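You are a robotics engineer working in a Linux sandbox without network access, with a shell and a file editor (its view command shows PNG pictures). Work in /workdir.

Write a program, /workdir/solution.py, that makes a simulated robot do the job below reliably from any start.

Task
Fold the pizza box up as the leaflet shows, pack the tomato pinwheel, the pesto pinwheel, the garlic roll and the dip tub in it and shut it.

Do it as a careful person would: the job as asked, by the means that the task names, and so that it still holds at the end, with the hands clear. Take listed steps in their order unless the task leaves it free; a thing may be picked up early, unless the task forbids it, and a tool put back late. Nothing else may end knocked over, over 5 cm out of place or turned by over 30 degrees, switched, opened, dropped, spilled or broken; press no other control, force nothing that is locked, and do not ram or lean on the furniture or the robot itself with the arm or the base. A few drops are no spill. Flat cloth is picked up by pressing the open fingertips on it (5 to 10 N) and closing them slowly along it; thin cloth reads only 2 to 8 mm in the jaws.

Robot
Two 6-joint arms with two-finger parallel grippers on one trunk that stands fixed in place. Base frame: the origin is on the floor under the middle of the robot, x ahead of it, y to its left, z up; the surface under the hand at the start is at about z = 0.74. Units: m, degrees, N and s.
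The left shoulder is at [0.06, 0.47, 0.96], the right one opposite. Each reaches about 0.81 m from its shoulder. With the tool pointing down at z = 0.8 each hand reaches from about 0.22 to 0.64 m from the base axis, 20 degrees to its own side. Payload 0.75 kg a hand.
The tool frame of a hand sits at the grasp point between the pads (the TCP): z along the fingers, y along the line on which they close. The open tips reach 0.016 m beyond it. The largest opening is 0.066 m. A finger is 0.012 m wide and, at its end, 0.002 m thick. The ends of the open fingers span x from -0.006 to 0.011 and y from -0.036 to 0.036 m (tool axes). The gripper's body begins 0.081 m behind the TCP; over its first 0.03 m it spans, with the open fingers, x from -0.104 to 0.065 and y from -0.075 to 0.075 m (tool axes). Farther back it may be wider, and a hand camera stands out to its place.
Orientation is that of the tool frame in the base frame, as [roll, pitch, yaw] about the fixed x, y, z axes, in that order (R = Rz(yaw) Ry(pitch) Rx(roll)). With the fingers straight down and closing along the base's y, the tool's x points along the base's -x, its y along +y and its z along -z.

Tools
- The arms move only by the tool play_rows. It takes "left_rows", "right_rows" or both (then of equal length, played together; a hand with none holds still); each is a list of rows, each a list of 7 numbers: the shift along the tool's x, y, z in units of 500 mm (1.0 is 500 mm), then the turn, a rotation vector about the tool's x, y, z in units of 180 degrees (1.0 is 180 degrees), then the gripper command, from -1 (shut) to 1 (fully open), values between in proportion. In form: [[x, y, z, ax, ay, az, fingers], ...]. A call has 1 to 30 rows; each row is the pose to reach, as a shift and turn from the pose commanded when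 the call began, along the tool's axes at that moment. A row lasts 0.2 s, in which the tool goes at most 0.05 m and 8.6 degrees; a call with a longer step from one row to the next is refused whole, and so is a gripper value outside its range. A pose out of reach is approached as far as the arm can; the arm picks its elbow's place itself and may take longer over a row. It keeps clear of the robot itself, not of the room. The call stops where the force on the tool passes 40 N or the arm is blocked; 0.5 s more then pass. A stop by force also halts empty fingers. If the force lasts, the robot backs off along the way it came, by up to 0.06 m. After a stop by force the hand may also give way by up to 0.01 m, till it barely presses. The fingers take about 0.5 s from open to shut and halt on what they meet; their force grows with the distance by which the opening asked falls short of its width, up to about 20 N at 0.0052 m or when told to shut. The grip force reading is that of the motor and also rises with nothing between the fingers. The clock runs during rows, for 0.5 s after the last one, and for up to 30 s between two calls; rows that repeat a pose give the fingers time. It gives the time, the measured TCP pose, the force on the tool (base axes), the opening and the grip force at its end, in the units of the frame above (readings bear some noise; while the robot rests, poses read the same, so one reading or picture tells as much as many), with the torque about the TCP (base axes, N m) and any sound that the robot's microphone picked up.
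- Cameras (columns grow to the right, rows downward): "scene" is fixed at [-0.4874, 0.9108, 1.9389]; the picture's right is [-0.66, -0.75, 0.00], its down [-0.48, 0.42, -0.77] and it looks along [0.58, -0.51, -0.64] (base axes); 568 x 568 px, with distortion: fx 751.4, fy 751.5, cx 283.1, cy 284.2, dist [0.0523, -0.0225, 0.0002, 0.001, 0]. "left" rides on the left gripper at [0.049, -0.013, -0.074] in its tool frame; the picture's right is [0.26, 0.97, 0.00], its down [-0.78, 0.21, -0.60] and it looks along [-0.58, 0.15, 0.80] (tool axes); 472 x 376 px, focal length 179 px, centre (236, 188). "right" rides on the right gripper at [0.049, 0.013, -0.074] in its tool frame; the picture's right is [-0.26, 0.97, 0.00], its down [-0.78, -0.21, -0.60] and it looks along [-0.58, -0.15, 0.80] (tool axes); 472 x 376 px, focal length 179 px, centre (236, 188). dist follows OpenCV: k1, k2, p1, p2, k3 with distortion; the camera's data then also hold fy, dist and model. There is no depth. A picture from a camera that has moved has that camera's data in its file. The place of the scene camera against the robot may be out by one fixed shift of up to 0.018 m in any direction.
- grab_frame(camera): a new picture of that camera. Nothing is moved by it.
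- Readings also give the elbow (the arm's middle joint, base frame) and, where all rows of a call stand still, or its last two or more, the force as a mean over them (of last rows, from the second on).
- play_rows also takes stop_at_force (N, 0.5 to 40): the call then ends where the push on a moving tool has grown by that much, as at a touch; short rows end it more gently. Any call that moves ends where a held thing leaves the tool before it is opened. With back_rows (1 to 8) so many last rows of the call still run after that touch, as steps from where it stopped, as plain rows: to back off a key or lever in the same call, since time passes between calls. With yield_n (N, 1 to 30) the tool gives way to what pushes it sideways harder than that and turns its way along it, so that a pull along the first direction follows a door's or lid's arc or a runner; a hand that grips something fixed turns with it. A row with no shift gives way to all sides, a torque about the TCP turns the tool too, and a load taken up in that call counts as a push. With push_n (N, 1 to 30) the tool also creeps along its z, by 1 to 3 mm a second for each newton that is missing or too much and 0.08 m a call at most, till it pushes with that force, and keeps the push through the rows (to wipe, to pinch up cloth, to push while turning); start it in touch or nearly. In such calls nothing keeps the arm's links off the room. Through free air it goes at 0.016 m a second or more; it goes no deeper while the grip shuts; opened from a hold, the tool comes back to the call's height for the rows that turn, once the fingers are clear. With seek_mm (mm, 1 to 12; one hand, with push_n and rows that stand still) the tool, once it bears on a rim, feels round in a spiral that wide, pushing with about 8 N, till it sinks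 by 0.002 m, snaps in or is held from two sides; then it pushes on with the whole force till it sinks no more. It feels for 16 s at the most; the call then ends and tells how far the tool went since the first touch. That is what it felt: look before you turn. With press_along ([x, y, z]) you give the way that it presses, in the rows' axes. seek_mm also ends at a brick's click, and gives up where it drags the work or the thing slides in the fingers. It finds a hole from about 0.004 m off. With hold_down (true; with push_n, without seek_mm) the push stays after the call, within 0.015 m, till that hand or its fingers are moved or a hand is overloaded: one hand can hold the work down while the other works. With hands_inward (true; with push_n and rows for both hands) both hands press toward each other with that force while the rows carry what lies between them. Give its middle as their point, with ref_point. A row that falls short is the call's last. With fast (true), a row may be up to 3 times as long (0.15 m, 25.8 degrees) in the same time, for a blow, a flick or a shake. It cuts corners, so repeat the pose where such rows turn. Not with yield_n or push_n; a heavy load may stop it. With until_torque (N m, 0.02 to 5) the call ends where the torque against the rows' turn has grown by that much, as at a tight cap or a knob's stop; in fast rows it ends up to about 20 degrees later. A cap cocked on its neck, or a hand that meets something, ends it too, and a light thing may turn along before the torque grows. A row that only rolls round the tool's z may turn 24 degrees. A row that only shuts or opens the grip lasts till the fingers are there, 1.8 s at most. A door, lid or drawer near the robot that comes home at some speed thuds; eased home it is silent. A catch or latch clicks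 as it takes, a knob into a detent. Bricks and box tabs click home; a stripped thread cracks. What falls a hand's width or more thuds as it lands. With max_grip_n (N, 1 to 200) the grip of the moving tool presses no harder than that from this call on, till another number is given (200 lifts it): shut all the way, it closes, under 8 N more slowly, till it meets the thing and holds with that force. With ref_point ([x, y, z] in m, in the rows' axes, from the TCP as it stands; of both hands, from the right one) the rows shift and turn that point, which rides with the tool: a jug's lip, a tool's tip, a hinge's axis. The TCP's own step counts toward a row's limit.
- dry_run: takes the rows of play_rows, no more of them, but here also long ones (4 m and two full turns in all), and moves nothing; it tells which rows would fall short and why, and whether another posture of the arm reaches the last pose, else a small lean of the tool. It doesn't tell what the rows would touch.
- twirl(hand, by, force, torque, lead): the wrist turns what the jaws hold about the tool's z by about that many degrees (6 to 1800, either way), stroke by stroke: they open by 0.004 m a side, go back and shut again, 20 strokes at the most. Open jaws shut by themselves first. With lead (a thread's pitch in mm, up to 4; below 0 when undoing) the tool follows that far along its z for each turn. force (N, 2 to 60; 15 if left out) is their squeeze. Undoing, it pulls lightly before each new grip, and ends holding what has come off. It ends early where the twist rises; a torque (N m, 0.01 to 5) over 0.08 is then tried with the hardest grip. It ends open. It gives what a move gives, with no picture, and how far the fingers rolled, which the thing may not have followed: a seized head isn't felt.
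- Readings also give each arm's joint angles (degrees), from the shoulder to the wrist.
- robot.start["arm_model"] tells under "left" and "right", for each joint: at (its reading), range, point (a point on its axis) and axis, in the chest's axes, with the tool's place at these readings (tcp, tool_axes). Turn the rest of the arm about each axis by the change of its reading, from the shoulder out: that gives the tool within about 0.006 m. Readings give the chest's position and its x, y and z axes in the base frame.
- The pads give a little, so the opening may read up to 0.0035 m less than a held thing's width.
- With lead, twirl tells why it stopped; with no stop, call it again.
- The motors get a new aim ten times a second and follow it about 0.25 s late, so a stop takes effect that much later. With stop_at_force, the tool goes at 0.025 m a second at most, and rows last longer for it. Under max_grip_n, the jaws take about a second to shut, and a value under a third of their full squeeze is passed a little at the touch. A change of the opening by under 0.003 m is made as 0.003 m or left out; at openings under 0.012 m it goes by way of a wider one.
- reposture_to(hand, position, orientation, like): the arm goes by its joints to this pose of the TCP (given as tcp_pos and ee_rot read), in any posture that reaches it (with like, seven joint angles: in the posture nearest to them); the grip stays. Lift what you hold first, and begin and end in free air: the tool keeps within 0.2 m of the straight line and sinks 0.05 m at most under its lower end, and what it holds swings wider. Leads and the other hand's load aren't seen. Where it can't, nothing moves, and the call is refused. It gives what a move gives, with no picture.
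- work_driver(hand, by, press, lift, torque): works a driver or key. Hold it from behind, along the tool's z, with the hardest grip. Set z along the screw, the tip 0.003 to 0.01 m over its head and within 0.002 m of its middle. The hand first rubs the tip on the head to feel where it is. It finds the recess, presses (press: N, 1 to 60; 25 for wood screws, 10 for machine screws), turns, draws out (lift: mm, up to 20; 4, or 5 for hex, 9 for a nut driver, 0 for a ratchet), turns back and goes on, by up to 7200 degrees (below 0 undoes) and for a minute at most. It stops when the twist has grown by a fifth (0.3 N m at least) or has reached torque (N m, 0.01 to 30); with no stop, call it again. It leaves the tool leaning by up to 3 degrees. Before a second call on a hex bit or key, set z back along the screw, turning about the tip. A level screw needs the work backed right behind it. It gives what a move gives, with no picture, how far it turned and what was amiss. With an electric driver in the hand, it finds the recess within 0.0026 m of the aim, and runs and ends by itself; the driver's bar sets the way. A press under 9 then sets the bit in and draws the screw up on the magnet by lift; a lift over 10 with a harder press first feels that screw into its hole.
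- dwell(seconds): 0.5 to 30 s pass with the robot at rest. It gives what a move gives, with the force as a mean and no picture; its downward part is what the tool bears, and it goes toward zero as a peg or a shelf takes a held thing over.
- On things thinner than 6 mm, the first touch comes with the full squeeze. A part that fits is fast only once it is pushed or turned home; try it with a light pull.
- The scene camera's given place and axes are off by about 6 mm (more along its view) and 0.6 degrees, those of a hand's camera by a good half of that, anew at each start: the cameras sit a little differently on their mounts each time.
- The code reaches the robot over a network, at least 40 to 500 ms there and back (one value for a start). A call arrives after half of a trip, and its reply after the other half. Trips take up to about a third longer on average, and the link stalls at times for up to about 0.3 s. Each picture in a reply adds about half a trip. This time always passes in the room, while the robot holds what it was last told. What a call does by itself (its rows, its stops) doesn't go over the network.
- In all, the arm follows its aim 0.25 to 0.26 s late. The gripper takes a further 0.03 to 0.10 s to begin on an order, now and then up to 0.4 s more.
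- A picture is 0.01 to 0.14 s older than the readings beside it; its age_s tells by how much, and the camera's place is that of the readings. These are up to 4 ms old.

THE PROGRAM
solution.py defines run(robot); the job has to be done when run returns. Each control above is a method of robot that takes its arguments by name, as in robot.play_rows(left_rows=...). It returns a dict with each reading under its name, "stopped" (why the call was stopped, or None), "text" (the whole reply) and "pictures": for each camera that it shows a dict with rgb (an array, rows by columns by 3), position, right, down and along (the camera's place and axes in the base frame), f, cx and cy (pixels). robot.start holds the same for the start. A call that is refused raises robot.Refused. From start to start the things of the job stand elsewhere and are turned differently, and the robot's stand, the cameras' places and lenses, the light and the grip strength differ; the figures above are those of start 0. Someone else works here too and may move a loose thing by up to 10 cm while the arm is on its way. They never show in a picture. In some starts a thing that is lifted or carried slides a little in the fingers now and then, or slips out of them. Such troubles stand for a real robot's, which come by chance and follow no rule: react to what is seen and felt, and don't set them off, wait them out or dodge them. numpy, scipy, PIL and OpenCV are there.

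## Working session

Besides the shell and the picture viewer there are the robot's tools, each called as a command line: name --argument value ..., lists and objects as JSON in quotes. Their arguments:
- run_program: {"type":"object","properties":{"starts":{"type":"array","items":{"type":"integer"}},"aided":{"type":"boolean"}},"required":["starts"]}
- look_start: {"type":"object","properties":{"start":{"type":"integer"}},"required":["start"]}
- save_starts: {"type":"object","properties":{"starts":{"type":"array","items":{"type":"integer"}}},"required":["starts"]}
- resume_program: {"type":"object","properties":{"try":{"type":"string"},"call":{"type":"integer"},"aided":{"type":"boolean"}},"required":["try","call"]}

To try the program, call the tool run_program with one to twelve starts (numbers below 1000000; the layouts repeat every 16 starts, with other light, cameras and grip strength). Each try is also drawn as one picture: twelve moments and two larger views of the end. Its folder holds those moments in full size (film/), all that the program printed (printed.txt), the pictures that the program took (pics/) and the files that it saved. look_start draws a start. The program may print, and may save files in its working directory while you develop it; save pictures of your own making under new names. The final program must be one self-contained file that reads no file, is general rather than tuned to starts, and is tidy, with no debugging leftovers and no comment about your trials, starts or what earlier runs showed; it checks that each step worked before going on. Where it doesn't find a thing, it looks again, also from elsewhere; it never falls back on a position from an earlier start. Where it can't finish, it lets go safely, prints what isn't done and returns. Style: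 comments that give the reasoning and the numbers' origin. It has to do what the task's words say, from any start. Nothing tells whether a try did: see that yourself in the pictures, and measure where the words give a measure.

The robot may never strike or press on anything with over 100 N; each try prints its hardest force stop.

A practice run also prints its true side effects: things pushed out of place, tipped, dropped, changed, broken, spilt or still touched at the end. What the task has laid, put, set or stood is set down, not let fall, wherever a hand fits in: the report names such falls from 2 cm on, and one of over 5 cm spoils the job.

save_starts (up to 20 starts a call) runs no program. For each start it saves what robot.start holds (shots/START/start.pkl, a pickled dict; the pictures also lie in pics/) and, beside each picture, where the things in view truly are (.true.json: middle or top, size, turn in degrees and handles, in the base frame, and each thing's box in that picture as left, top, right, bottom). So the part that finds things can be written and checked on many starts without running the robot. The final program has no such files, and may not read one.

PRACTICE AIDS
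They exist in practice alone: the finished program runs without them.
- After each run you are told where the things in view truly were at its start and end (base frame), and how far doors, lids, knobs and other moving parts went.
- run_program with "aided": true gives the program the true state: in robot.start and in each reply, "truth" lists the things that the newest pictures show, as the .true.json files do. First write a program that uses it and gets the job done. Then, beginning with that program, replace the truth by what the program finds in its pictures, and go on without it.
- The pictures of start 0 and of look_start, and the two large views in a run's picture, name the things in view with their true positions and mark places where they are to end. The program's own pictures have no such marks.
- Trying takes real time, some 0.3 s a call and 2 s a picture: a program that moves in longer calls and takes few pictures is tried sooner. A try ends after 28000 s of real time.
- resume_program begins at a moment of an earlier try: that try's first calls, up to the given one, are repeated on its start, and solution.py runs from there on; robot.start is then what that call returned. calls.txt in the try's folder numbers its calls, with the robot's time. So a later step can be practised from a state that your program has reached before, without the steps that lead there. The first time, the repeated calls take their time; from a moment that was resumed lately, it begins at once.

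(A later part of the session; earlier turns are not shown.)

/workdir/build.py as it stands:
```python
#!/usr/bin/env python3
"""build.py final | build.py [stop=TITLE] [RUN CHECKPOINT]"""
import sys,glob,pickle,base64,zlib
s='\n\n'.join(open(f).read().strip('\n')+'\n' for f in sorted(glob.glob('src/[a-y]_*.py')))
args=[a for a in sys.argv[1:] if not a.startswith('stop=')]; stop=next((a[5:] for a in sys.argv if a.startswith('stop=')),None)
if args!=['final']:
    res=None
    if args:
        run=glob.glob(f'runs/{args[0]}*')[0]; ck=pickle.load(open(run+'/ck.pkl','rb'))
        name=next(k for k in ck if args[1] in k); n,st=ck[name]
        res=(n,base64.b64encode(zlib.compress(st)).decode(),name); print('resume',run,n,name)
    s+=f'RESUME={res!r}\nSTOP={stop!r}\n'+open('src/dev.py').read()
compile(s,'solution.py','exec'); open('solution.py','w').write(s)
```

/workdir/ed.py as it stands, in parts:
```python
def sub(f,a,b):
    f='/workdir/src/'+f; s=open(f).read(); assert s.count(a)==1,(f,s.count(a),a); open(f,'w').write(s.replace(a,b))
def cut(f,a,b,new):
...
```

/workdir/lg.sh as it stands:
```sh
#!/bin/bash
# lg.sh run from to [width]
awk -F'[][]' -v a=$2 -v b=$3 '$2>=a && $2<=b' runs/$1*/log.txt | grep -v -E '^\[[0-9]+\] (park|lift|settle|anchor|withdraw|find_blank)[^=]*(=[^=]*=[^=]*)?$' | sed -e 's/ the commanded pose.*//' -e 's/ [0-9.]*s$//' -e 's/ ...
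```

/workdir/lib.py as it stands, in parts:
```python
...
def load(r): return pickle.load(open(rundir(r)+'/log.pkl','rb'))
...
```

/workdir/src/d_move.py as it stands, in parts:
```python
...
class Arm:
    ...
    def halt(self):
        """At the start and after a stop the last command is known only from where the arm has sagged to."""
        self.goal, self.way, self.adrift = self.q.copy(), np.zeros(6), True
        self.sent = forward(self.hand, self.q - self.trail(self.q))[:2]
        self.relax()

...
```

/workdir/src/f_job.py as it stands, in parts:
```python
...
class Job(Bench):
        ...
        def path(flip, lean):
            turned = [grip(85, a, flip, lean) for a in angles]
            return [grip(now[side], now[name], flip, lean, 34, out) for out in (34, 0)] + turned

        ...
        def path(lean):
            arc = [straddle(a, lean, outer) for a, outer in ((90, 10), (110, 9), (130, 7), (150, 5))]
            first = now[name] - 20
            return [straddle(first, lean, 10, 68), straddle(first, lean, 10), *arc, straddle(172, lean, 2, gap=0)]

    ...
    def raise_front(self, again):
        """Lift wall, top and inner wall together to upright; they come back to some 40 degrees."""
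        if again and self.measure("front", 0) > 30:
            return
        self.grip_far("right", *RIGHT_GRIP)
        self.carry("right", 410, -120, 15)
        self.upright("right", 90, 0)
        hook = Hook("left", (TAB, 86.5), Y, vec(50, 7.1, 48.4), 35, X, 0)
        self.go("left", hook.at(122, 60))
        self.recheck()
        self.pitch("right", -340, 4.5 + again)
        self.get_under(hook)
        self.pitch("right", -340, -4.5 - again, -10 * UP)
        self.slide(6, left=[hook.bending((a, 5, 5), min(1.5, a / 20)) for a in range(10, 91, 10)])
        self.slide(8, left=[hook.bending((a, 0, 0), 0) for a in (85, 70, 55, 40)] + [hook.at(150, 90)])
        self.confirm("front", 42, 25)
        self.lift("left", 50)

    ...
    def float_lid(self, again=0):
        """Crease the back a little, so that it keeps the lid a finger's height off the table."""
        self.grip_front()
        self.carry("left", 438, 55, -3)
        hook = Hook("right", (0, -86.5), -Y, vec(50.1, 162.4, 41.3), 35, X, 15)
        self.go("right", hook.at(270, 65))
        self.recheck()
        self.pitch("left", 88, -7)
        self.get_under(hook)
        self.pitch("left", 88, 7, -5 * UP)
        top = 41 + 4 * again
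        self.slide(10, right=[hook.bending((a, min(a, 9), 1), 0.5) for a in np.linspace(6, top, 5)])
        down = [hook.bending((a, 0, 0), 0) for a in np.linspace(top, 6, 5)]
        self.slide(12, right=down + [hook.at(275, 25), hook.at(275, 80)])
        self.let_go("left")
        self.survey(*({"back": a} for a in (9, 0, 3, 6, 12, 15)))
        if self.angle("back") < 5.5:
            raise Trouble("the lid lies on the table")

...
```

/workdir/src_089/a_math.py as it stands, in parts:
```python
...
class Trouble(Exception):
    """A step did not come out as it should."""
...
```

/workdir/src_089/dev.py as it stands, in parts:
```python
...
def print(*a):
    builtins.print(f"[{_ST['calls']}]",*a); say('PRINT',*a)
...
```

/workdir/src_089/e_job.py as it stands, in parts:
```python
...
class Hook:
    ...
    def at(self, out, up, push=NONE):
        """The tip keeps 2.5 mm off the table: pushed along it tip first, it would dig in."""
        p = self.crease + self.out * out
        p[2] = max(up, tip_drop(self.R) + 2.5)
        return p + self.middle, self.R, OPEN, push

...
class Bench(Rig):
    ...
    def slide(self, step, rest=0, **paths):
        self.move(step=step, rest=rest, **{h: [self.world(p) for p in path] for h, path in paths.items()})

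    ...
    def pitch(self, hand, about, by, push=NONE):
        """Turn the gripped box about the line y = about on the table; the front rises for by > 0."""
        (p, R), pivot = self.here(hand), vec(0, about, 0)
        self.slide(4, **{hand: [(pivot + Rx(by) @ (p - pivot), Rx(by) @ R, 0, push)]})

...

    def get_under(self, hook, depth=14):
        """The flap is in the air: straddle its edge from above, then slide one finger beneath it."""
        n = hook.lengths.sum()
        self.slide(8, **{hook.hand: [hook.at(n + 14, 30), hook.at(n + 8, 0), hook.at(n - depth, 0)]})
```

```bash
cd /workdir && cat > /tmp/e1.py <<'E'
import sys; sys.path.insert(0,'/workdir')
from ed import *
sub('e_job.py','''    def get_under(self, hook, depth=14):
        """The flap is in the air: straddle its edge from above, then slide one finger beneath it."""
        n = hook.lengths.sum()
        self.slide(8, **{hook.hand: [hook.at(n + 14, 30), hook.at(n + 8, 0), hook.at(n - depth, 0)]})''',
'''    def get_under(self, hook, depth=14, up=0):
        """The flap is in the air: straddle its edge from above, then slide one finger beneath it."""
        n = hook.lengths.sum()
        self.slide(8, **{hook.hand: [hook.at(n + 14, 30), hook.at(n + 8, up), hook.at(n - depth, up)]})''')
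sub('f_job.py','''        self.pitch("right", -340, 4.5 + again)
        self.get_under(hook)''','''        self.pitch("right", -340, 4.5 + again)
        self.get_under(hook, up=9)''')
sub('f_job.py','''        self.pitch("left", 88, -7)
        self.get_under(hook)''','''        self.pitch("left", 88, -7)
        self.get_under(hook, up=9)''')
E
python3 /tmp/e1.py; python3 - <<'E'
import pickle,re
d='/workdir/runs/090_start1202'
L=pickle.load(open(d+'/log.pkl','rb')); ck=pickle.load(open(d+'/ck.pkl','rb')); a=0; out={}
for k,(n,_) in ck.items():
    out[k]=sum(e['fn']=='play_rows' for e in L if a<e['call']<=n); a=n
print(out)
E
cat > hack_fuzz.py <<'E'

_J2=Job
class Job(_J2):
    def __init__(s,robot):
        super().__init__(robot); _ST['rng']=np.random.default_rng(int(abs(robot.start['left_tcp_pos'][0])*1e4)+SEED); _ST['left']=None
    def attempt(s,title,step):
        r=_ST['rng']; n=next((v for k,v in COUNT.items() if k in title),0)
        _ST['left']=int(r.integers(n)) if n and r.random()<PROB else None
        return super().attempt(title,step)
    def play(s,tracks,**o):
        if _ST['left'] is not None:
            _ST['left']-=1
            if _ST['left']<0:
                _ST['left']=None; n=max(map(len,tracks.values())); k=int(_ST['rng'].integers(1,n+1))
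                super().play({h:t[:k] for h,t in tracks.items()},**o)
                fr=[f.function for f in inspect.stack()[1:8] if f.function not in('play','move','slide','travel','go','attempt','run')]
                for a in s.arm.values(): a.halt()
                raise Trouble(f"FUZZ {'<'.join(fr[:3])} {k}/{n}")
        super().play(tracks,**o)
E
```

```text
{'finding the blank': 26, 'the far side': 21, 'the near side': 17, 'the near back ear': 13, 'the far back ear': 11, 'the near front ear': 9, 'the far front ear': 5, 'raising the front wall': 10, 'locking the front wall': 17, 'floating the lid': 10, 'the near wing': 15, 'the far wing': 20, 'the flap': 11, 'packing the tomato pinwheel': 10, 'packing the pesto pinwheel': 8, 'packing the garlic roll': 8, 'packing the dip tub': 8, 'shutting the lid': 23}
```

```bash
cd /workdir && cat > fz.sh <<'E'
#!/bin/bash
# fz.sh SEED PROB
python3 build.py; echo "SEED=$1; PROB=$2; COUNT={'finding': 26, 'far side': 20, 'near side': 17, 'near back ear': 13, 'far back ear': 11, 'near front ear': 9, 'far front ear': 5, 'raising': 10, 'locking': 17, 'floating': 10, 'near wing': 15, 'far wing': 20, 'the flap': 11, 'packing': 8, 'shutting': 23}" >> solution.py; cat hack_fuzz.py >> solution.py
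E
chmod +x fz.sh; ./fz.sh 1 0.6
```

```text
(no output)
```

run_program --starts '[1103,3000,3001,3002,3003,3004,3005,3006]' --aided true

```text
start 1103: the program ran to its end; ended at 566 s after 256 calls; force stops 0; side effects: none; picture: runs/097_start1103/film.png
truly, at the start (base frame, m): pizza box middle [0.462, -0.059, 0.741], turned 172.0 degrees; tomato pinwheel middle [0.397, 0.281, 0.764], turned -74.0 degrees; pizza box inside top [0.461, -0.06, 0.743], turned 172.0 degrees; pesto pinwheel middle [0.471, 0.328, 0.764], turned 56.0 degrees; garlic roll middle [0.513, 0.251, 0.767], turned -104.0 degrees; dip tub middle [0.585, 0.299, 0.767], turned -104.0 degrees; serving board middle [0.49, 0.29, 0.746], turned -104.0 degrees; pizza box right side middle [0.356, -0.044, 0.741], turned to 0.0 degrees (shut 90.0, open 0.0); pizza box right front ear middle [0.371, 0.067, 0.741], turned to -0.0 degrees (shut 90.0, open 0.0); pizza box right back ear middle [0.341, -0.155, 0.741], turned to 0.0 degrees (shut 90.0, open 0.0); pizza box front wall middle [0.476, 0.052, 0.741], turned to -0.0 degrees (shut 90.0, open 0.0); pizza box wall top middle [0.48, 0.08, 0.741], turned to -0.0 degrees (shut 90.0, open 0.0); pizza box inner wall middle [0.484, 0.108, 0.741], turned to 0.0 degrees (shut 90.0, open 0.0); pizza box back wall middle [0.447, -0.169, 0.741], turned to -0.0 degrees (shut 90.0, open 0.0); pizza box right lid wing middle [0.337, -0.265, 0.741], turned to 0.0 degrees (shut 90.0, open 0.0); pizza box left side middle [0.567, -0.073, 0.741], turned to 0.0 degrees (shut 90.0, open 0.0)
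truly, at the end (base frame, m): pizza box middle [0.403, -0.039, 0.741], turned -177.0 degrees; tomato pinwheel middle [0.397, 0.281, 0.764], turned -74.0 degrees; pizza box inside top [0.403, -0.04, 0.743], turned -177.0 degrees; pesto pinwheel middle [0.471, 0.328, 0.764], turned 56.0 degrees; garlic roll middle [0.513, 0.251, 0.767], turned -104.0 degrees; dip tub middle [0.585, 0.299, 0.767], turned -104.0 degrees; pizza box lid flap middle [0.421, -0.358, 0.742], turned to 0.2 degrees (shut 90.0, open 0.0); pizza box right lid wing middle [0.319, -0.265, 0.742], turned to 0.8 degrees (shut 90.0, open 0.0); pizza box lid middle [0.415, -0.256, 0.741], turned to 0.0 degrees (shut 90.0, open 0.0); serving board middle [0.49, 0.29, 0.746], turned -104.0 degrees; pizza box right back ear middle [0.339, -0.146, 0.771], turned to 42.8 degrees (shut 90.0, open 0.0); pizza box left lid wing middle [0.512, -0.254, 0.742], turned to 0.4 degrees (shut 90.0, open 0.0); pizza box back wall middle [0.409, -0.15, 0.741], turned to -0.0 degrees (shut 90.0, open 0.0); pizza box inner wall middle [0.394, 0.129, 0.742], turned to -0.0 degrees (shut 90.0, open 0.0); pizza box wall top middle [0.395, 0.101, 0.742], turned to 0.1 degrees (shut 90.0, open 0.0); pizza box right front ear middle [0.308, 0.069, 0.765], turned to -2.0 degrees (shut 90.0, open 0.0)
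truly, parts that move: pizza box right side turns from 90 (shut) to 0 (open) degrees: 0 at the start, -11 to 142 on the way, 74.9 at the end; pizza box right front ear turns from 90 (shut) to 0 (open) degrees: -0 at the start, -14.6 to 0.1 on the way, -2 at the end; pizza box right back ear turns from 90 (shut) to 0 (open) degrees: 0 at the start, -14.6 to 77.5 on the way, 42.8 at the end; pizza box front wall turns from 90 (shut) to 0 (open) degrees: -0 at the start, -0 to 1.4 on the way, 0.1 at the end; pizza box wall top turns from 90 (shut) to 0 (open) degrees: -0 at the start, -0 to 0.2 on the way, 0.1 at the end; pizza box inner wall turns from 90 (shut) to 0 (open) degrees: 0 at the start, 0 to 0 on the way, -0 at the end; pizza box back wall turns from 90 (shut) to 0 (open) degrees: -0 at the start, -2.5 to 2.1 on the way, -0 at the end; pizza box right lid wing turns from 90 (shut) to 0 (open) degrees: 0 at the start, 0 to 0.9 on the way, 0.8 at the end
[36] finding the blank: FUZZ find_blank<find_blank 15/15
[109] the far side: FUZZ get_under<far_side 6/11
[193] the near back ear: FUZZ turn_ear<back_ear 16/32
[214] the near back ear: the fingers have missed the near back ear
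[233] the near back ear: the fingers have missed the near back ear
[252] the near back ear: the fingers have missed the near back ear
[256] Not done: the near back ear, the far back ear, the near front ear, the far front ear, raising the front wall, locking the front wall, floating the lid, the near wing, the far wing, the flap, packing the tomato pinwheel, packing the pesto pinwheel, packing the garlic roll, packing the dip tub, shutting the lid

start 3000: the program ran to its end; ended at 1034 s after 460 calls; force stops 0; side effects: none; picture: runs/097_start3000/film.png
truly, at the start (base frame, m): pizza box middle [0.45, -0.045, 0.741], turned 150.0 degrees; tomato pinwheel middle [0.393, 0.277, 0.764], turned -64.0 degrees; pizza box inside top [0.449, -0.047, 0.743], turned 150.0 degrees; pesto pinwheel middle [0.457, 0.337, 0.764], turned 66.0 degrees; garlic roll middle [0.513, 0.269, 0.767], turned -94.0 degrees; dip tub middle [0.575, 0.329, 0.767], turned -94.0 degrees; pizza box right side middle [0.358, 0.009, 0.741], turned to 0.0 degrees (shut 90.0, open 0.0); pizza box right back ear middle [0.302, -0.087, 0.741], turned to 0.0 degrees (shut 90.0, open 0.0); pizza box right front ear middle [0.415, 0.106, 0.741], turned to -0.0 degrees (shut 90.0, open 0.0); pizza box back wall middle [0.393, -0.142, 0.741], turned to -0.0 degrees (shut 90.0, open 0.0); pizza box right lid wing middle [0.255, -0.187, 0.741], turned to 0.0 degrees (shut 90.0, open 0.0); serving board middle [0.483, 0.303, 0.746], turned -94.0 degrees; pizza box front wall middle [0.507, 0.051, 0.741], turned to -0.0 degrees (shut 90.0, open 0.0); pizza box lid middle [0.34, -0.233, 0.741], turned to 0.0 degrees (shut 90.0, open 0.0); pizza box wall top middle [0.521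, 0.076, 0.741], turned to -0.0 degrees (shut 90.0, open 0.0); pizza box inner wall middle [0.535, 0.1, 0.741], turned to -0.0 degrees (shut 90.0, open 0.0)
truly, at the end (base frame, m): pizza box middle [0.38, -0.083, 0.741], turned -165.0 degrees; tomato pinwheel middle [0.393, 0.277, 0.764], turned -64.0 degrees; pizza box inside top [0.38, -0.085, 0.743], turned -165.0 degrees; pesto pinwheel middle [0.457, 0.337, 0.764], turned 66.0 degrees; garlic roll middle [0.513, 0.269, 0.767], turned -94.0 degrees; dip tub middle [0.575, 0.329, 0.767], turned -94.0 degrees; pizza box right lid wing middle [0.345, -0.322, 0.742], turned to 0.5 degrees (shut 90.0, open 0.0); pizza box lid flap middle [0.463, -0.392, 0.742], turned to 0.0 degrees (shut 90.0, open 0.0); pizza box lid middle [0.437, -0.294, 0.741], turned to -0.0 degrees (shut 90.0, open 0.0); pizza box right back ear middle [0.343, -0.178, 0.773], turned to 92.4 degrees (shut 90.0, open 0.0); serving board middle [0.483, 0.303, 0.746], turned -94.0 degrees; pizza box back wall middle [0.409, -0.191, 0.741], turned to 0.0 degrees (shut 90.0, open 0.0); pizza box left lid wing middle [0.531, -0.271, 0.742], turned to 0.8 degrees (shut 90.0, open 0.0); pizza box right side middle [0.295, -0.106, 0.766], turned to 76.0 degrees (shut 90.0, open 0.0); pizza box left back ear middle [0.459, -0.146, 0.772], turned to 92.6 degrees (shut 90.0, open 0.0); pizza box wall top middle [0.349, 0.03, 0.785], turned to 33.4 degrees (shut 90.0, open 0.0)
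truly, parts that move: pizza box right side turns from 90 (shut) to 0 (open) degrees: 0 at the start, -2.5 to 143.6 on the way, 76 at the end; pizza box right back ear turns from 90 (shut) to 0 (open) degrees: 0 at the start, -19.1 to 172 on the way, 92.4 at the end; pizza box right front ear turns from 90 (shut) to 0 (open) degrees: -0 at the start, -19.2 to 157 on the way, 82 at the end; pizza box back wall turns from 90 (shut) to 0 (open) degrees: -0 at the start, -1.8 to 5 on the way, 0 at the end; pizza box right lid wing turns from 90 (shut) to 0 (open) degrees: 0 at the start, 0 to 0.6 on the way, 0.5 at the end; pizza box front wall turns from 90 (shut) to 0 (open) degrees: -0 at the start, -0 to 91.7 on the way, 52.3 at the end; pizza box lid turns from 90 (shut) to 0 (open) degrees: 0 at the start, -0.1 to 0.2 on the way, -0 at the end; pizza box wall top turns from 90 (shut) to 0 (open) degrees: -0 at the start, -0 to 95.8 on the way, 33.4 at the end
[21] finding the blank: FUZZ find_blank<find_blank 2/10
[144] the near side: FUZZ crease<sweep_side<near_side 14/17
[227] the near front ear: FUZZ turn_ear<front_ear 2/11
[259] the far front ear: FUZZ turn_ear<front_ear 16/18
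[287] raising the front wall: FUZZ raise_front 18/18
[327] locking the front wall: FUZZ seat_tabs<lock_front 10/10
[369] locking the front wall: stopped in row 13 (left hand): the arm was blocked; the commanded pose is now the measured one
[413] locking the front wall: the front wall has sprung back
[455] locking the front wall: the front wall has sprung back
[460] Not done: locking the front wall, floating the lid, the near wing, the far wing, the flap, packing the tomato pinwheel, packing the pesto pinwheel, packing the garlic roll, packing the dip tub, shutting the lid

start 3001: the program ran to its end; ended at 708 s after 269 calls; force stops 0; side effects: none; picture: runs/097_start3001/film.png
truly, at the start (base frame, m): pizza box middle [0.394, -0.04, 0.741], turned 166.0 degrees; tomato pinwheel middle [0.487, 0.24, 0.764], turned -57.0 degrees; pizza box inside top [0.393, -0.042, 0.743], turned 166.0 degrees; pesto pinwheel middle [0.543, 0.307, 0.764], turned 73.0 degrees; garlic roll middle [0.607, 0.247, 0.767], turned -87.0 degrees; dip tub middle [0.661, 0.314, 0.767], turned -87.0 degrees; pizza box right side middle [0.29, -0.014, 0.741], turned to -0.0 degrees (shut 90.0, open 0.0); pizza box back wall middle [0.366, -0.148, 0.741], turned to -0.0 degrees (shut 90.0, open 0.0); pizza box right back ear middle [0.263, -0.122, 0.741], turned to 0.0 degrees (shut 90.0, open 0.0); pizza box front wall middle [0.421, 0.068, 0.741], turned to -0.0 degrees (shut 90.0, open 0.0); pizza box left side middle [0.497, -0.066, 0.741], turned to -0.0 degrees (shut 90.0, open 0.0); pizza box right front ear middle [0.318, 0.095, 0.741], turned to -0.0 degrees (shut 90.0, open 0.0); pizza box left back ear middle [0.469, -0.174, 0.741], turned to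 0.0 degrees (shut 90.0, open 0.0); pizza box wall top middle [0.428, 0.096, 0.741], turned to -0.0 degrees (shut 90.0, open 0.0); pizza box lid middle [0.34, -0.251, 0.741], turned to -0.0 degrees (shut 90.0, open 0.0); pizza box right lid wing middle [0.246, -0.231, 0.741], turned to 0.0 degrees (shut 90.0, open 0.0)
truly, at the end (base frame, m): pizza box middle [0.389, -0.034, 0.742], turned -170.0 degrees; tomato pinwheel middle [0.487, 0.24, 0.764], turned -57.0 degrees; pizza box inside top [0.389, -0.036, 0.743], turned -170.0 degrees; pesto pinwheel middle [0.543, 0.307, 0.764], turned 73.0 degrees; garlic roll middle [0.607, 0.247, 0.767], turned -87.0 degrees; dip tub middle [0.661, 0.314, 0.767], turned -87.0 degrees; pizza box right lid wing middle [0.332, -0.269, 0.742], turned to 0.5 degrees (shut 90.0, open 0.0); pizza box lid flap middle [0.444, -0.35, 0.742], turned to 0.1 degrees (shut 90.0, open 0.0); pizza box lid middle [0.426, -0.249, 0.741], turned to 0.1 degrees (shut 90.0, open 0.0); pizza box right back ear middle [0.346, -0.122, 0.77], turned to 98.5 degrees (shut 90.0, open 0.0); pizza box inner wall middle [0.36, 0.131, 0.742], turned to -0.0 degrees (shut 90.0, open 0.0); pizza box back wall middle [0.408, -0.145, 0.742], turned to -0.1 degrees (shut 90.0, open 0.0); pizza box left lid wing middle [0.522, -0.236, 0.742], turned to 0.2 degrees (shut 90.0, open 0.0); serving board middle [0.573, 0.277, 0.746], turned -87.0 degrees; pizza box wall top middle [0.365, 0.104, 0.742], turned to -0.1 degrees (shut 90.0, open 0.0); pizza box right front ear middle [0.307, 0.058, 0.769], turned to 42.3 degrees (shut 90.0, open 0.0)
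truly, parts that move: pizza box right side turns from 90 (shut) to 0 (open) degrees: -0 at the start, -3.9 to 143.5 on the way, 83.1 at the end; pizza box back wall turns from 90 (shut) to 0 (open) degrees: -0 at the start, -0.7 to 3.5 on the way, -0.1 at the end; pizza box right back ear turns from 90 (shut) to 0 (open) degrees: 0 at the start, -20.4 to 172 on the way, 98.5 at the end; pizza box front wall turns from 90 (shut) to 0 (open) degrees: -0 at the start, -0 to 0.6 on the way, 0.2 at the end; pizza box left side turns from 90 (shut) to 0 (open) degrees: -0 at the start, -0 to 138.2 on the way, 76.9 at the end; pizza box right front ear turns from 90 (shut) to 0 (open) degrees: -0 at the start, -20.4 to 82.8 on the way, 42.3 at the end; pizza box left back ear turns from 90 (shut) to 0 (open) degrees: 0 at the start, -7.1 to 172 on the way, 94 at the end; pizza box wall top turns from 90 (shut) to 0 (open) degrees: -0 at the start, -0.1 to -0 on the way, -0.1 at the end
[76] the far side: FUZZ pin<sweep_side<far_side 3/3
[130] the near side: FUZZ settle<crease<sweep_side 2/2
[157] the near back ear: FUZZ squeeze_ear<back_ear 12/12
[206] the near front ear: FUZZ turn_ear<front_ear 17/32
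[227] the near front ear: the fingers have missed the near front ear
[246] the near front ear: the fingers have missed the near front ear
[265] the near front ear: the fingers have missed the near front ear
[269] Not done: the near front ear, the far front ear, raising the front wall, locking the front wall, floating the lid, the near wing, the far wing, the flap, packing the tomato pinwheel, packing the pesto pinwheel, packing the garlic roll, packing the dip tub, shutting the lid

start 3002: the program ran to its end; ended at 1380 s after 594 calls; force stops 0; side effects: none; picture: runs/097_start3002/film.png
truly, at the start (base frame, m): pizza box middle [0.412, -0.052, 0.741], turned -162.0 degrees; tomato pinwheel middle [0.396, 0.335, 0.764], turned -83.0 degrees; pizza box inside top [0.412, -0.053, 0.743], turned -162.0 degrees; pesto pinwheel middle [0.476, 0.371, 0.764], turned 47.0 degrees; garlic roll middle [0.507, 0.289, 0.767], turned -113.0 degrees; dip tub middle [0.585, 0.325, 0.767], turned -113.0 degrees; pizza box right front ear middle [0.276, 0.023, 0.741], turned to -0.0 degrees (shut 90.0, open 0.0); pizza box right side middle [0.31, -0.084, 0.741], turned to 0.0 degrees (shut 90.0, open 0.0); pizza box front wall middle [0.378, 0.055, 0.741], turned to -0.0 degrees (shut 90.0, open 0.0); pizza box wall top middle [0.369, 0.082, 0.741], turned to -0.0 degrees (shut 90.0, open 0.0); pizza box inner wall middle [0.361, 0.108, 0.741], turned to 0.0 degrees (shut 90.0, open 0.0); serving board middle [0.49, 0.33, 0.746], turned -113.0 degrees; pizza box right back ear middle [0.344, -0.19, 0.741], turned to 0.0 degrees (shut 90.0, open 0.0); pizza box back wall middle [0.446, -0.158, 0.741], turned to -0.0 degrees (shut 90.0, open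 0.0); pizza box left front ear middle [0.479, 0.088, 0.741], turned to -0.0 degrees (shut 90.0, open 0.0); pizza box left side middle [0.513, -0.019, 0.741], turned to 0.0 degrees (shut 90.0, open 0.0)
truly, at the end (base frame, m): pizza box middle [0.399, -0.019, 0.741], turned -175.0 degrees; serving board middle [0.49, 0.33, 0.746], turned -113.0 degrees; pizza box back wall middle [0.407, -0.106, 0.767], turned to 87.6 degrees (shut 90.0, open 0.0); pizza box wall top middle [0.391, 0.065, 0.792], turned to 89.7 degrees (shut 90.0, open 0.0); pizza box front wall middle [0.391, 0.068, 0.767], turned to 89.4 degrees (shut 90.0, open 0.0); pizza box lid flap middle [0.392, 0.056, 0.771], turned to 87.4 degrees (shut 90.0, open 0.0); pizza box right lid wing middle [0.326, -0.029, 0.772], turned to 97.8 degrees (shut 90.0, open 0.0); pizza box right side middle [0.318, -0.026, 0.767], turned to 89.6 degrees (shut 90.0, open 0.0); pizza box lid middle [0.4, -0.026, 0.792], turned to 92.3 degrees (shut 90.0, open 0.0)
truly, parts that move: pizza box right front ear turns from 90 (shut) to 0 (open) degrees: -0 at the start, -19.2 to 156.9 on the way, 89.6 at the end; pizza box right side turns from 90 (shut) to 0 (open) degrees: 0 at the start, -5.2 to 143.7 on the way, 89.6 at the end; pizza box front wall turns from 90 (shut) to 0 (open) degrees: -0 at the start, -0 to 90.9 on the way, 89.4 at the end; pizza box wall top turns from 90 (shut) to 0 (open) degrees: -0 at the start, -0 to 97.9 on the way, 89.7 at the end; pizza box inner wall turns from 90 (shut) to 0 (open) degrees: 0 at the start, 0 to 109.3 on the way, 89.5 at the end; pizza box right back ear turns from 90 (shut) to 0 (open) degrees: 0 at the start, -19.2 to 172 on the way, 93.8 at the end; pizza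 box back wall turns from 90 (shut) to 0 (open) degrees: -0 at the start, -1.6 to 90.6 on the way, 87.6 at the end; pizza box left front ear turns from 90 (shut) to 0 (open) degrees: -0 at the start, -8.7 to 148.5 on the way, 89.6 at the end
[14] finding the blank: FUZZ find_blank<find_blank 3/6
[130] the near side: FUZZ lift<crease<sweep_side 3/6
[179] the near back ear: FUZZ turn_ear<back_ear 13/22
[227] the near front ear: FUZZ upright<front_ear 3/4
[257] the far front ear: FUZZ turn_ear<front_ear 15/32
[292] raising the front wall: FUZZ raise_front 21/25
[339] floating the lid: FUZZ pinch<grip_front<float_lid 3/12
[423] the flap: FUZZ crease<lid_flap 8/8
[470] packing the garlic roll: FUZZ pack 2/5
[496] packing the dip tub: FUZZ seek_food<pack 16/16
[543] shutting the lid: FUZZ raise_lid<shut 4/17
[594] The box is folded, packed and shut.

start 3003: the program ran to its end; ended at 1285 s after 602 calls; force stops 0; side effects: none; picture: runs/097_start3003/film.png
truly, at the start (base frame, m): pizza box middle [0.499, -0.012, 0.741], turned 167.0 degrees; tomato pinwheel middle [0.391, 0.284, 0.764], turned -73.0 degrees; pizza box inside top [0.498, -0.014, 0.743], turned 167.0 degrees; pesto pinwheel middle [0.464, 0.333, 0.764], turned 57.0 degrees; garlic roll middle [0.508, 0.257, 0.767], turned -103.0 degrees; dip tub middle [0.579, 0.307, 0.767], turned -103.0 degrees; serving board middle [0.484, 0.296, 0.746], turned -103.0 degrees; pizza box right back ear middle [0.371, -0.098, 0.741], turned to 0.0 degrees (shut 90.0, open 0.0); pizza box right side middle [0.395, 0.011, 0.741], turned to 0.0 degrees (shut 90.0, open 0.0); pizza box right lid wing middle [0.356, -0.207, 0.741], turned to 0.0 degrees (shut 90.0, open 0.0); pizza box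 right front ear middle [0.419, 0.121, 0.741], turned to -0.0 degrees (shut 90.0, open 0.0); pizza box back wall middle [0.474, -0.121, 0.741], turned to -0.0 degrees (shut 90.0, open 0.0); pizza box inner wall middle [0.535, 0.152, 0.741], turned to 0.0 degrees (shut 90.0, open 0.0); pizza box wall top middle [0.529, 0.125, 0.741], turned to -0.0 degrees (shut 90.0, open 0.0); pizza box lid middle [0.451, -0.225, 0.741], turned to 0.0 degrees (shut 90.0, open 0.0); pizza box front wall middle [0.523, 0.097, 0.741], turned to -0.0 degrees (shut 90.0, open 0.0)
truly, at the end (base frame, m): pizza box middle [0.394, -0.014, 0.741], turned -175.0 degrees; serving board middle [0.484, 0.296, 0.746], turned -103.0 degrees; pizza box right back ear middle [0.348, -0.102, 0.767], turned to 91.0 degrees (shut 90.0, open 0.0); pizza box back wall middle [0.402, -0.102, 0.767], turned to 87.6 degrees (shut 90.0, open 0.0); pizza box wall top middle [0.386, 0.069, 0.792], turned to 89.2 degrees (shut 90.0, open 0.0); pizza box front wall middle [0.386, 0.072, 0.767], turned to 89.4 degrees (shut 90.0, open 0.0); pizza box inner wall middle [0.386, 0.065, 0.767], turned to 89.9 degrees (shut 90.0, open 0.0); pizza box lid flap middle [0.387, 0.061, 0.772], turned to 87.5 degrees (shut 90.0, open 0.0); pizza box right lid wing middle [0.32, -0.025, 0.773], turned to 96.9 degrees (shut 90.0, open 0.0); pizza box right side middle [0.312, -0.022, 0.767], turned to 89.5 degrees (shut 90.0, open 0.0); pizza box lid middle [0.394, -0.021, 0.792], turned to 92.2 degrees (shut 90.0, open 0.0)
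truly, parts that move: pizza box right back ear turns from 90 (shut) to 0 (open) degrees: 0 at the start, -14.3 to 172 on the way, 91 at the end; pizza box right side turns from 90 (shut) to 0 (open) degrees: 0 at the start, -4.9 to 141.6 on the way, 89.5 at the end; pizza box right lid wing turns from 90 (shut) to 0 (open) degrees: 0 at the start, 0 to 172 on the way, 96.9 at the end; pizza box right front ear turns from 90 (shut) to 0 (open) degrees: -0 at the start, -14.3 to 155.5 on the way, 89.6 at the end; pizza box back wall turns from 90 (shut) to 0 (open) degrees: -0 at the start, -1.6 to 90.6 on the way, 87.6 at the end; pizza box inner wall turns from 90 (shut) to 0 (open) degrees: 0 at the start, 0 to 106.2 on the way, 89.9 at the end; pizza box wall top turns from 90 (shut) to 0 (open) degrees: -0 at the start, -0.1 to 97.2 on the way, 89.2 at the end; pizza box lid turns from 90 (shut) to 0 (open) degrees: 0 at the start, -2.7 to 92.2 on the way, 92.2 at the end
[42] finding the blank: FUZZ find_blank<find_blank 17/18
[145] the near side: FUZZ pitch<near_side 6/11
[238] the far front ear: FUZZ turn_ear<front_ear 30/32
[292] locking the front wall: FUZZ seat_tabs<lock_front 4/10
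[341] floating the lid: FUZZ get_under<float_lid 6/11
[424] the flap: FUZZ crease<lid_flap 5/9
[489] packing the pesto pinwheel: FUZZ pack 7/12
[530] packing the dip tub: FUZZ pack 3/47
[602] The box is folded, packed and shut.

start 3004: the program ran to its end; ended at 698 s after 303 calls; force stops 0; side effects: none; picture: runs/097_start3004/film.png
truly, at the start (base frame, m): pizza box middle [0.436, -0.01, 0.741], turned 170.0 degrees; tomato pinwheel middle [0.328, 0.251, 0.764], turned -59.0 degrees; pizza box inside top [0.436, -0.012, 0.743], turned 170.0 degrees; pesto pinwheel middle [0.387, 0.316, 0.764], turned 71.0 degrees; garlic roll middle [0.448, 0.253, 0.767], turned -89.0 degrees; dip tub middle [0.505, 0.317, 0.767], turned -89.0 degrees; pizza box right side middle [0.331, 0.009, 0.741], turned to 0.0 degrees (shut 90.0, open 0.0); pizza box right back ear middle [0.312, -0.101, 0.741], turned to 0.0 degrees (shut 90.0, open 0.0); serving board middle [0.415, 0.284, 0.746], turned -89.0 degrees; pizza box right front ear middle [0.351, 0.119, 0.741], turned to -0.0 degrees (shut 90.0, open 0.0); pizza box back wall middle [0.416, -0.12, 0.741], turned to -0.0 degrees (shut 90.0, open 0.0); pizza box right lid wing middle [0.302, -0.211, 0.741], turned to 0.0 degrees (shut 90.0, open 0.0); pizza box front wall middle [0.456, 0.1, 0.741], turned to -0.0 degrees (shut 90.0, open 0.0); pizza box wall top middle [0.461, 0.128, 0.741], turned to -0.0 degrees (shut 90.0, open 0.0); pizza box lid middle [0.398, -0.225, 0.741], turned to 0.0 degrees (shut 90.0, open 0.0); pizza box inner wall middle [0.465, 0.155, 0.741], turned to 0.0 degrees (shut 90.0, open 0.0)
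truly, at the end (base frame, m): pizza box middle [0.393, -0.035, 0.742], turned -170.0 degrees; tomato pinwheel middle [0.328, 0.251, 0.764], turned -59.0 degrees; pizza box inside top [0.393, -0.037, 0.743], turned -170.0 degrees; pesto pinwheel middle [0.387, 0.316, 0.764], turned 71.0 degrees; garlic roll middle [0.448, 0.253, 0.767], turned -89.0 degrees; dip tub middle [0.505, 0.317, 0.767], turned -89.0 degrees; pizza box right lid wing middle [0.338, -0.271, 0.742], turned to 0.5 degrees (shut 90.0, open 0.0); serving board middle [0.415, 0.284, 0.746], turned -89.0 degrees; pizza box lid flap middle [0.451, -0.35, 0.742], turned to 0.2 degrees (shut 90.0, open 0.0); pizza box lid middle [0.432, -0.25, 0.741], turned to 0.1 degrees (shut 90.0, open 0.0); pizza box right back ear middle [0.347, -0.127, 0.773], turned to 92.7 degrees (shut 90.0, open 0.0); pizza box inner wall middle [0.362, 0.13, 0.742], turned to -0.0 degrees (shut 90.0, open 0.0); pizza box back wall middle [0.413, -0.145, 0.742], turned to -0.1 degrees (shut 90.0, open 0.0); pizza box left lid wing middle [0.528, -0.236, 0.742], turned to 0.3 degrees (shut 90.0, open 0.0); pizza box wall top middle [0.368, 0.102, 0.742], turned to -0.0 degrees (shut 90.0, open 0.0); pizza box left back ear middle [0.467, -0.107, 0.772], turned to 89.6 degrees (shut 90.0, open 0.0)
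truly, parts that move: pizza box right side turns from 90 (shut) to 0 (open) degrees: 0 at the start, -4.4 to 142.5 on the way, 74.5 at the end; pizza box right back ear turns from 90 (shut) to 0 (open) degrees: 0 at the start, -15.7 to 172 on the way, 92.7 at the end; pizza box right front ear turns from 90 (shut) to 0 (open) degrees: -0 at the start, -15.7 to 155.1 on the way, 81.7 at the end; pizza box back wall turns from 90 (shut) to 0 (open) degrees: -0 at the start, -0.8 to 3.1 on the way, -0.1 at the end; pizza box right lid wing turns from 90 (shut) to 0 (open) degrees: 0 at the start, 0 to 0.5 on the way, 0.5 at the end; pizza box front wall turns from 90 (shut) to 0 (open) degrees: -0 at the start, -0 to 0.5 on the way, 0.1 at the end; pizza box wall top turns from 90 (shut) to 0 (open) degrees: -0 at the start, -0 to -0 on the way, -0 at the end; pizza box lid turns from 90 (shut) to 0 (open) degrees: 0 at the start, -0.1 to 0.3 on the way, 0.1 at the end
[56] the far side: FUZZ drag<far_side 10/11
[116] the near side: FUZZ near_side 3/12
[161] the near back ear: FUZZ upright<back_ear 1/6
[193] the far back ear: FUZZ turn_ear<back_ear 3/11
[238] the near front ear: FUZZ turn_ear<front_ear 10/18
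[259] the near front ear: the fingers have missed the near front ear
[279] the near front ear: the fingers have missed the near front ear
[299] the near front ear: the fingers have missed the near front ear
[303] Not done: the near front ear, the far front ear, raising the front wall, locking the front wall, floating the lid, the near wing, the far wing, the flap, packing the tomato pinwheel, packing the pesto pinwheel, packing the garlic roll, packing the dip tub, shutting the lid

start 3005: the program ran to its end; ended at 1263 s after 589 calls; force stops 0; side effects: none; picture: runs/097_start3005/film.png
truly, at the start (base frame, m): pizza box middle [0.416, -0.017, 0.741], turned -172.0 degrees; tomato pinwheel middle [0.354, 0.251, 0.764], turned -53.0 degrees; pizza box inside top [0.416, -0.019, 0.743], turned -172.0 degrees; pesto pinwheel middle [0.406, 0.321, 0.764], turned 77.0 degrees; garlic roll middle [0.473, 0.264, 0.767], turned -83.0 degrees; dip tub middle [0.523, 0.335, 0.767], turned -83.0 degrees; pizza box right side middle [0.31, -0.032, 0.741], turned to 0.0 degrees (shut 90.0, open 0.0); pizza box right front ear middle [0.294, 0.079, 0.741], turned to -0.0 degrees (shut 90.0, open 0.0); pizza box front wall middle [0.399, 0.094, 0.741], turned to -0.0 degrees (shut 90.0, open 0.0); serving board middle [0.437, 0.293, 0.746], turned -83.0 degrees; pizza box right back ear middle [0.327, -0.142, 0.741], turned to 0.0 degrees (shut 90.0, open 0.0); pizza box wall top middle [0.395, 0.122, 0.741], turned to -0.0 degrees (shut 90.0, open 0.0); pizza box back wall middle [0.432, -0.127, 0.741], turned to -0.0 degrees (shut 90.0, open 0.0); pizza box inner wall middle [0.391, 0.149, 0.741], turned to 0.0 degrees (shut 90.0, open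 0.0); pizza box left side middle [0.521, -0.001, 0.741], turned to 0.0 degrees (shut 90.0, open 0.0); pizza box left front ear middle [0.505, 0.11, 0.741], turned to -0.0 degrees (shut 90.0, open 0.0)
truly, at the end (base frame, m): pizza box middle [0.392, -0.023, 0.741], turned -176.0 degrees; serving board middle [0.437, 0.293, 0.746], turned -83.0 degrees; pizza box back wall middle [0.398, -0.11, 0.767], turned to 88.3 degrees (shut 90.0, open 0.0); pizza box wall top middle [0.385, 0.06, 0.792], turned to 88.9 degrees (shut 90.0, open 0.0); pizza box front wall middle [0.385, 0.064, 0.767], turned to 89.4 degrees (shut 90.0, open 0.0); pizza box lid flap middle [0.386, 0.052, 0.769], turned to 87.6 degrees (shut 90.0, open 0.0); pizza box right lid wing middle [0.318, -0.032, 0.771], turned to 97.6 degrees (shut 90.0, open 0.0); pizza box right side middle [0.31, -0.029, 0.767], turned to 89.4 degrees (shut 90.0, open 0.0); pizza box lid middle [0.392, -0.029, 0.791], turned to 92.3 degrees (shut 90.0, open 0.0)
truly, parts that move: pizza box right side turns from 90 (shut) to 0 (open) degrees: 0 at the start, -6.1 to 144.3 on the way, 89.4 at the end; pizza box right front ear turns from 90 (shut) to 0 (open) degrees: -0 at the start, -21.3 to 142.6 on the way, 89.6 at the end; pizza box front wall turns from 90 (shut) to 0 (open) degrees: -0 at the start, -0 to 90.7 on the way, 89.4 at the end; pizza box right back ear turns from 90 (shut) to 0 (open) degrees: 0 at the start, -21.2 to 172 on the way, 93.1 at the end; pizza box wall top turns from 90 (shut) to 0 (open) degrees: -0 at the start, -0.1 to 97.8 on the way, 88.9 at the end; pizza box back wall turns from 90 (shut) to 0 (open) degrees: -0 at the start, -1.3 to 90.8 on the way, 88.3 at the end; pizza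 box inner wall turns from 90 (shut) to 0 (open) degrees: 0 at the start, 0 to 109.1 on the way, 90.3 at the end; pizza box left side turns from 90 (shut) to 0 (open) degrees: 0 at the start, 0 to 139.1 on the way, 89.4 at the end
[41] finding the blank: FUZZ find_blank<find_blank 10/16
[179] the far back ear: FUZZ squeeze_ear<back_ear 10/11
[303] the near wing: FUZZ crease<lid_flap 9/9
[351] the far wing: FUZZ crease<lid_flap 3/9
[431] packing the pesto pinwheel: FUZZ pack<<module> 3/4
[457] packing the garlic roll: FUZZ seek_food<pack 4/15
[488] packing the dip tub: FUZZ pack<<module> 4/4
[528] shutting the lid: FUZZ raise_lid<shut 4/11
[589] The box is folded, packed and shut.

start 3006: the program ran to its end; ended at 1284 s after 608 calls; force stops 0; side effects: garlic roll broken; picture: runs/097_start3006/film.png
truly, at the start (base frame, m): pizza box middle [0.425, -0.042, 0.741], turned -159.0 degrees; tomato pinwheel middle [0.379, 0.229, 0.764], turned -60.0 degrees; pizza box inside top [0.426, -0.044, 0.743], turned -159.0 degrees; pesto pinwheel middle [0.439, 0.294, 0.764], turned 70.0 degrees; garlic roll middle [0.499, 0.23, 0.767], turned -90.0 degrees; dip tub middle [0.557, 0.295, 0.767], turned -90.0 degrees; serving board middle [0.467, 0.262, 0.746], turned -90.0 degrees; pizza box right front ear middle [0.286, 0.025, 0.741], turned to -0.0 degrees (shut 90.0, open 0.0); pizza box right side middle [0.325, -0.08, 0.741], turned to -0.0 degrees (shut 90.0, open 0.0); pizza box front wall middle [0.385, 0.062, 0.741], turned to -0.0 degrees (shut 90.0, open 0.0); pizza box wall top middle [0.375, 0.089, 0.741], turned to -0.0 degrees (shut 90.0, open 0.0); pizza box inner wall middle [0.366, 0.115, 0.741], turned to 0.0 degrees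 (shut 90.0, open 0.0); pizza box left front ear middle [0.485, 0.101, 0.741], turned to -0.0 degrees (shut 90.0, open 0.0); pizza box right back ear middle [0.364, -0.184, 0.741], turned to 0.0 degrees (shut 90.0, open 0.0); pizza box back wall middle [0.464, -0.147, 0.741], turned to -0.0 degrees (shut 90.0, open 0.0); pizza box left side middle [0.525, -0.005, 0.741], turned to 0.0 degrees (shut 90.0, open 0.0)
truly, at the end (base frame, m): pizza box middle [0.402, -0.022, 0.741], turned -176.0 degrees; serving board middle [0.467, 0.262, 0.746], turned -90.0 degrees; pizza box right back ear middle [0.353, -0.108, 0.767], turned to 90.7 degrees (shut 90.0, open 0.0); pizza box back wall middle [0.407, -0.109, 0.767], turned to 87.5 degrees (shut 90.0, open 0.0); pizza box wall top middle [0.397, 0.062, 0.792], turned to 87.1 degrees (shut 90.0, open 0.0); pizza box front wall middle [0.396, 0.065, 0.767], turned to 89.4 degrees (shut 90.0, open 0.0); pizza box lid flap middle [0.397, 0.053, 0.773], turned to 87.8 degrees (shut 90.0, open 0.0); pizza box right side middle [0.32, -0.027, 0.767], turned to 89.6 degrees (shut 90.0, open 0.0); pizza box lid middle [0.402, -0.029, 0.792], turned to 91.8 degrees (shut 90.0, open 0.0)
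truly, parts that move: pizza box right front ear turns from 90 (shut) to 0 (open) degrees: -0 at the start, -7.4 to 154.7 on the way, 89.6 at the end; pizza box right side turns from 90 (shut) to 0 (open) degrees: -0 at the start, -6.3 to 139.5 on the way, 89.6 at the end; pizza box front wall turns from 90 (shut) to 0 (open) degrees: -0 at the start, -0 to 91.4 on the way, 89.4 at the end; pizza box wall top turns from 90 (shut) to 0 (open) degrees: -0 at the start, -0 to 98.3 on the way, 87.1 at the end; pizza box inner wall turns from 90 (shut) to 0 (open) degrees: 0 at the start, 0 to 110.9 on the way, 92 at the end; pizza box left front ear turns from 90 (shut) to 0 (open) degrees: -0 at the start, -12.4 to 146.9 on the way, 89.6 at the end; pizza box right back ear turns from 90 (shut) to 0 (open) degrees: 0 at the start, -7.4 to 172 on the way, 90.7 at the end; pizza box back wall turns from 90 (shut) to 0 (open) degrees: -0 at the start, -1.6 to 90.6 on the way, 87.5 at the end
[23] finding the blank: FUZZ find_blank<find_blank 3/16
[87] the far side: FUZZ drag<far_side 1/10
[130] the near side: FUZZ pinch<grip_far<near_side 4/4
[200] the far back ear: FUZZ park<back_ear 3/25
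[275] locking the front wall: FUZZ roll_front<lock_front 2/5
[322] floating the lid: FUZZ pinch<grip_front<float_lid 6/12
[354] the near wing: FUZZ pin<lid_flap 3/10
[393] the far wing: FUZZ lid_flap 24/28
[436] the flap: FUZZ settle<crease<lid_flap 2/2
[476] packing the pesto pinwheel: FUZZ pack 8/12
[510] packing the garlic roll: FUZZ pack 14/16
[537] packing the dip tub: FUZZ pack 10/14
[608] The box is folded, packed and shut.
```

```bash
cd /workdir && ./lg.sh 097_start1103 188 216 170; echo; ./lg.sh 097_start3004 232 260 170; echo; ./lg.sh 097_start3006 500 530 170
```

```text
[189]    survey est [395.  -41.2   3.7] err [-6.   0.8  0.7] near=70/74
[190] turn_ear<back_ear r30 w=34.0 F=9 pizza=[400,-42,742,3] 
[191] turn_ear<back_ear r14 w=34.0 F=10  
[192] turn_ear<back_ear r11 w=2.3 F=4 near=84 
[193] turn_ear<back_ear r16 w=2.1 F=7 near=87 nbe=77 
[193] PRINT the near back ear: FUZZ turn_ear<back_ear 16/32
[195] withdraw l14 w=22.1 F=5 far=77 
[196] anchor<withdraw pizza=[396,-42,743,4] 
[197] withdraw r13 w=22.1 F=5 pizza=[405,-32,742,4] near=75 nbe=43 
[202]    survey est [398.3 -31.3   4.3] err [-6.7  0.7  0.3] far=83/77 near=70/75 nbe=0/43
[203] pinch<grip_far l27 w=38.0 F=10  
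[206]    survey est [398.1 -31.3   4.3] err [-6.9  0.7  0.3] far=83/77 near=71/75 nbe=2/43
[207] pinch<grip_far l12 w=2.1 F=7 far=81 
[208] carry<back_ear l3 w=2.1 F=11 pizza=[402,-40,743,3] 
[209] upright<back_ear l3 w=2.1 F=12 far=84 
[212]    survey est [393.5 -39.6   3.2] err [-7.5  0.4  0.2] near=71/75 nbe=2/43
[213] turn_ear<back_ear r27 w=34.0 F=8  
[214] turn_ear<back_ear r11 w=0.0 F=6  
[214] PRINT the near back ear: the fingers have missed the near back ear
[215] withdraw l14 w=22.5 F=5 far=77 

[233]    survey est [392.4 -35.   10.1] err [0.4 0.  0.1] nfe=0/-4 nbe=89/93
[234] turn_ear<front_ear l30 w=33.9 F=8  
[235] turn_ear<front_ear l11 w=2.2 F=6 near=85 
[236] turn_ear<front_ear l30 w=2.0 F=10 near=88 nfe=150 
[237] turn_ear<front_ear l2 w=2.0 F=2 nfe=155 
[238] turn_ear<front_ear l10 w=2.0 F=14 nfe=104 
[238] PRINT the near front ear: FUZZ turn_ear<front_ear 10/18
[240] withdraw l14 w=22.1 F=5 near=75 nfe=82 
[242] withdraw r14 w=21.6 F=5 far=77 
[247]    survey est [392.8 -35.1  10.4] err [ 0.8 -0.1  0.4] far=82/77 near=72/75 nfe=-0/82 nbe=89/93
[248] pinch<grip_far r29 w=38.1 F=12  
[251]    survey est [392.7 -35.1  10.3] err [ 0.7 -0.1  0.3] far=82/77 near=72/75 nfe=-0/82 nbe=89/93
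[252] pinch<grip_far r12 w=2.0 F=5 far=81 
[253] carry<front_ear r2 w=2.0 F=11  
[254] upright<front_ear r3 w=2.0 F=14 far=85 
[257]    survey est [393.4 -35.5  10. ] err [ 0.4 -0.5  0. ] near=72/75 nfe=-0/82 nbe=89/93
[258] turn_ear<front_ear l30 w=33.9 F=8  
[259] turn_ear<front_ear l11 w=0.0 F=7  
[259] PRINT the near front ear: the fingers have missed the near front ear

[500]    survey est [422.5  61.4 -14.1] err [ -8.5 -18.6  -0.1] flap=101/66 fbe=91/86 fw=92/97
[501] seek_food<pack l14 w=63.8 F=9  
[502]    food garlic roll [495. 231. 752.] err [-4.  1.]
[503] pack l12 w=63.8 F=10  
[504]    food garlic roll [494. 231. 752.] err [-5.  1.]
[505] pack l8 w=63.8 F=3  
[506] pack l4 w=44.5 F=4  
[507] pack l14 w=41.7 F=13 
[508] pack  
[510] pack l30 w=41.7 F=3 
[510] PRINT packing the garlic roll: FUZZ pack 14/16
[520]    survey est [424.2  66.4 -14.2] err [ -6.8 -13.6  -0.2] flap=101/66 fbe=91/86 fw=92/97
[521] seek_food<pack l12 w=65.9 F=7  
[522]    food garlic roll [495. 228. 752.] err [-5. -1.]
[523] pack l12 w=65.9 F=10  
[524]    food garlic roll [493. 226. 752.] err [-7. -3.]
[525] pack l8 w=65.9 F=4  
[526] pack l4 w=35.8 F=5 
[527] pack l16 w=34.9 F=14 
[528] pack l12 w=34.9 F=4 
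[529] pack l2 w=51.0 F=6  
[530] pack l8 w=65.7 F=5  
```

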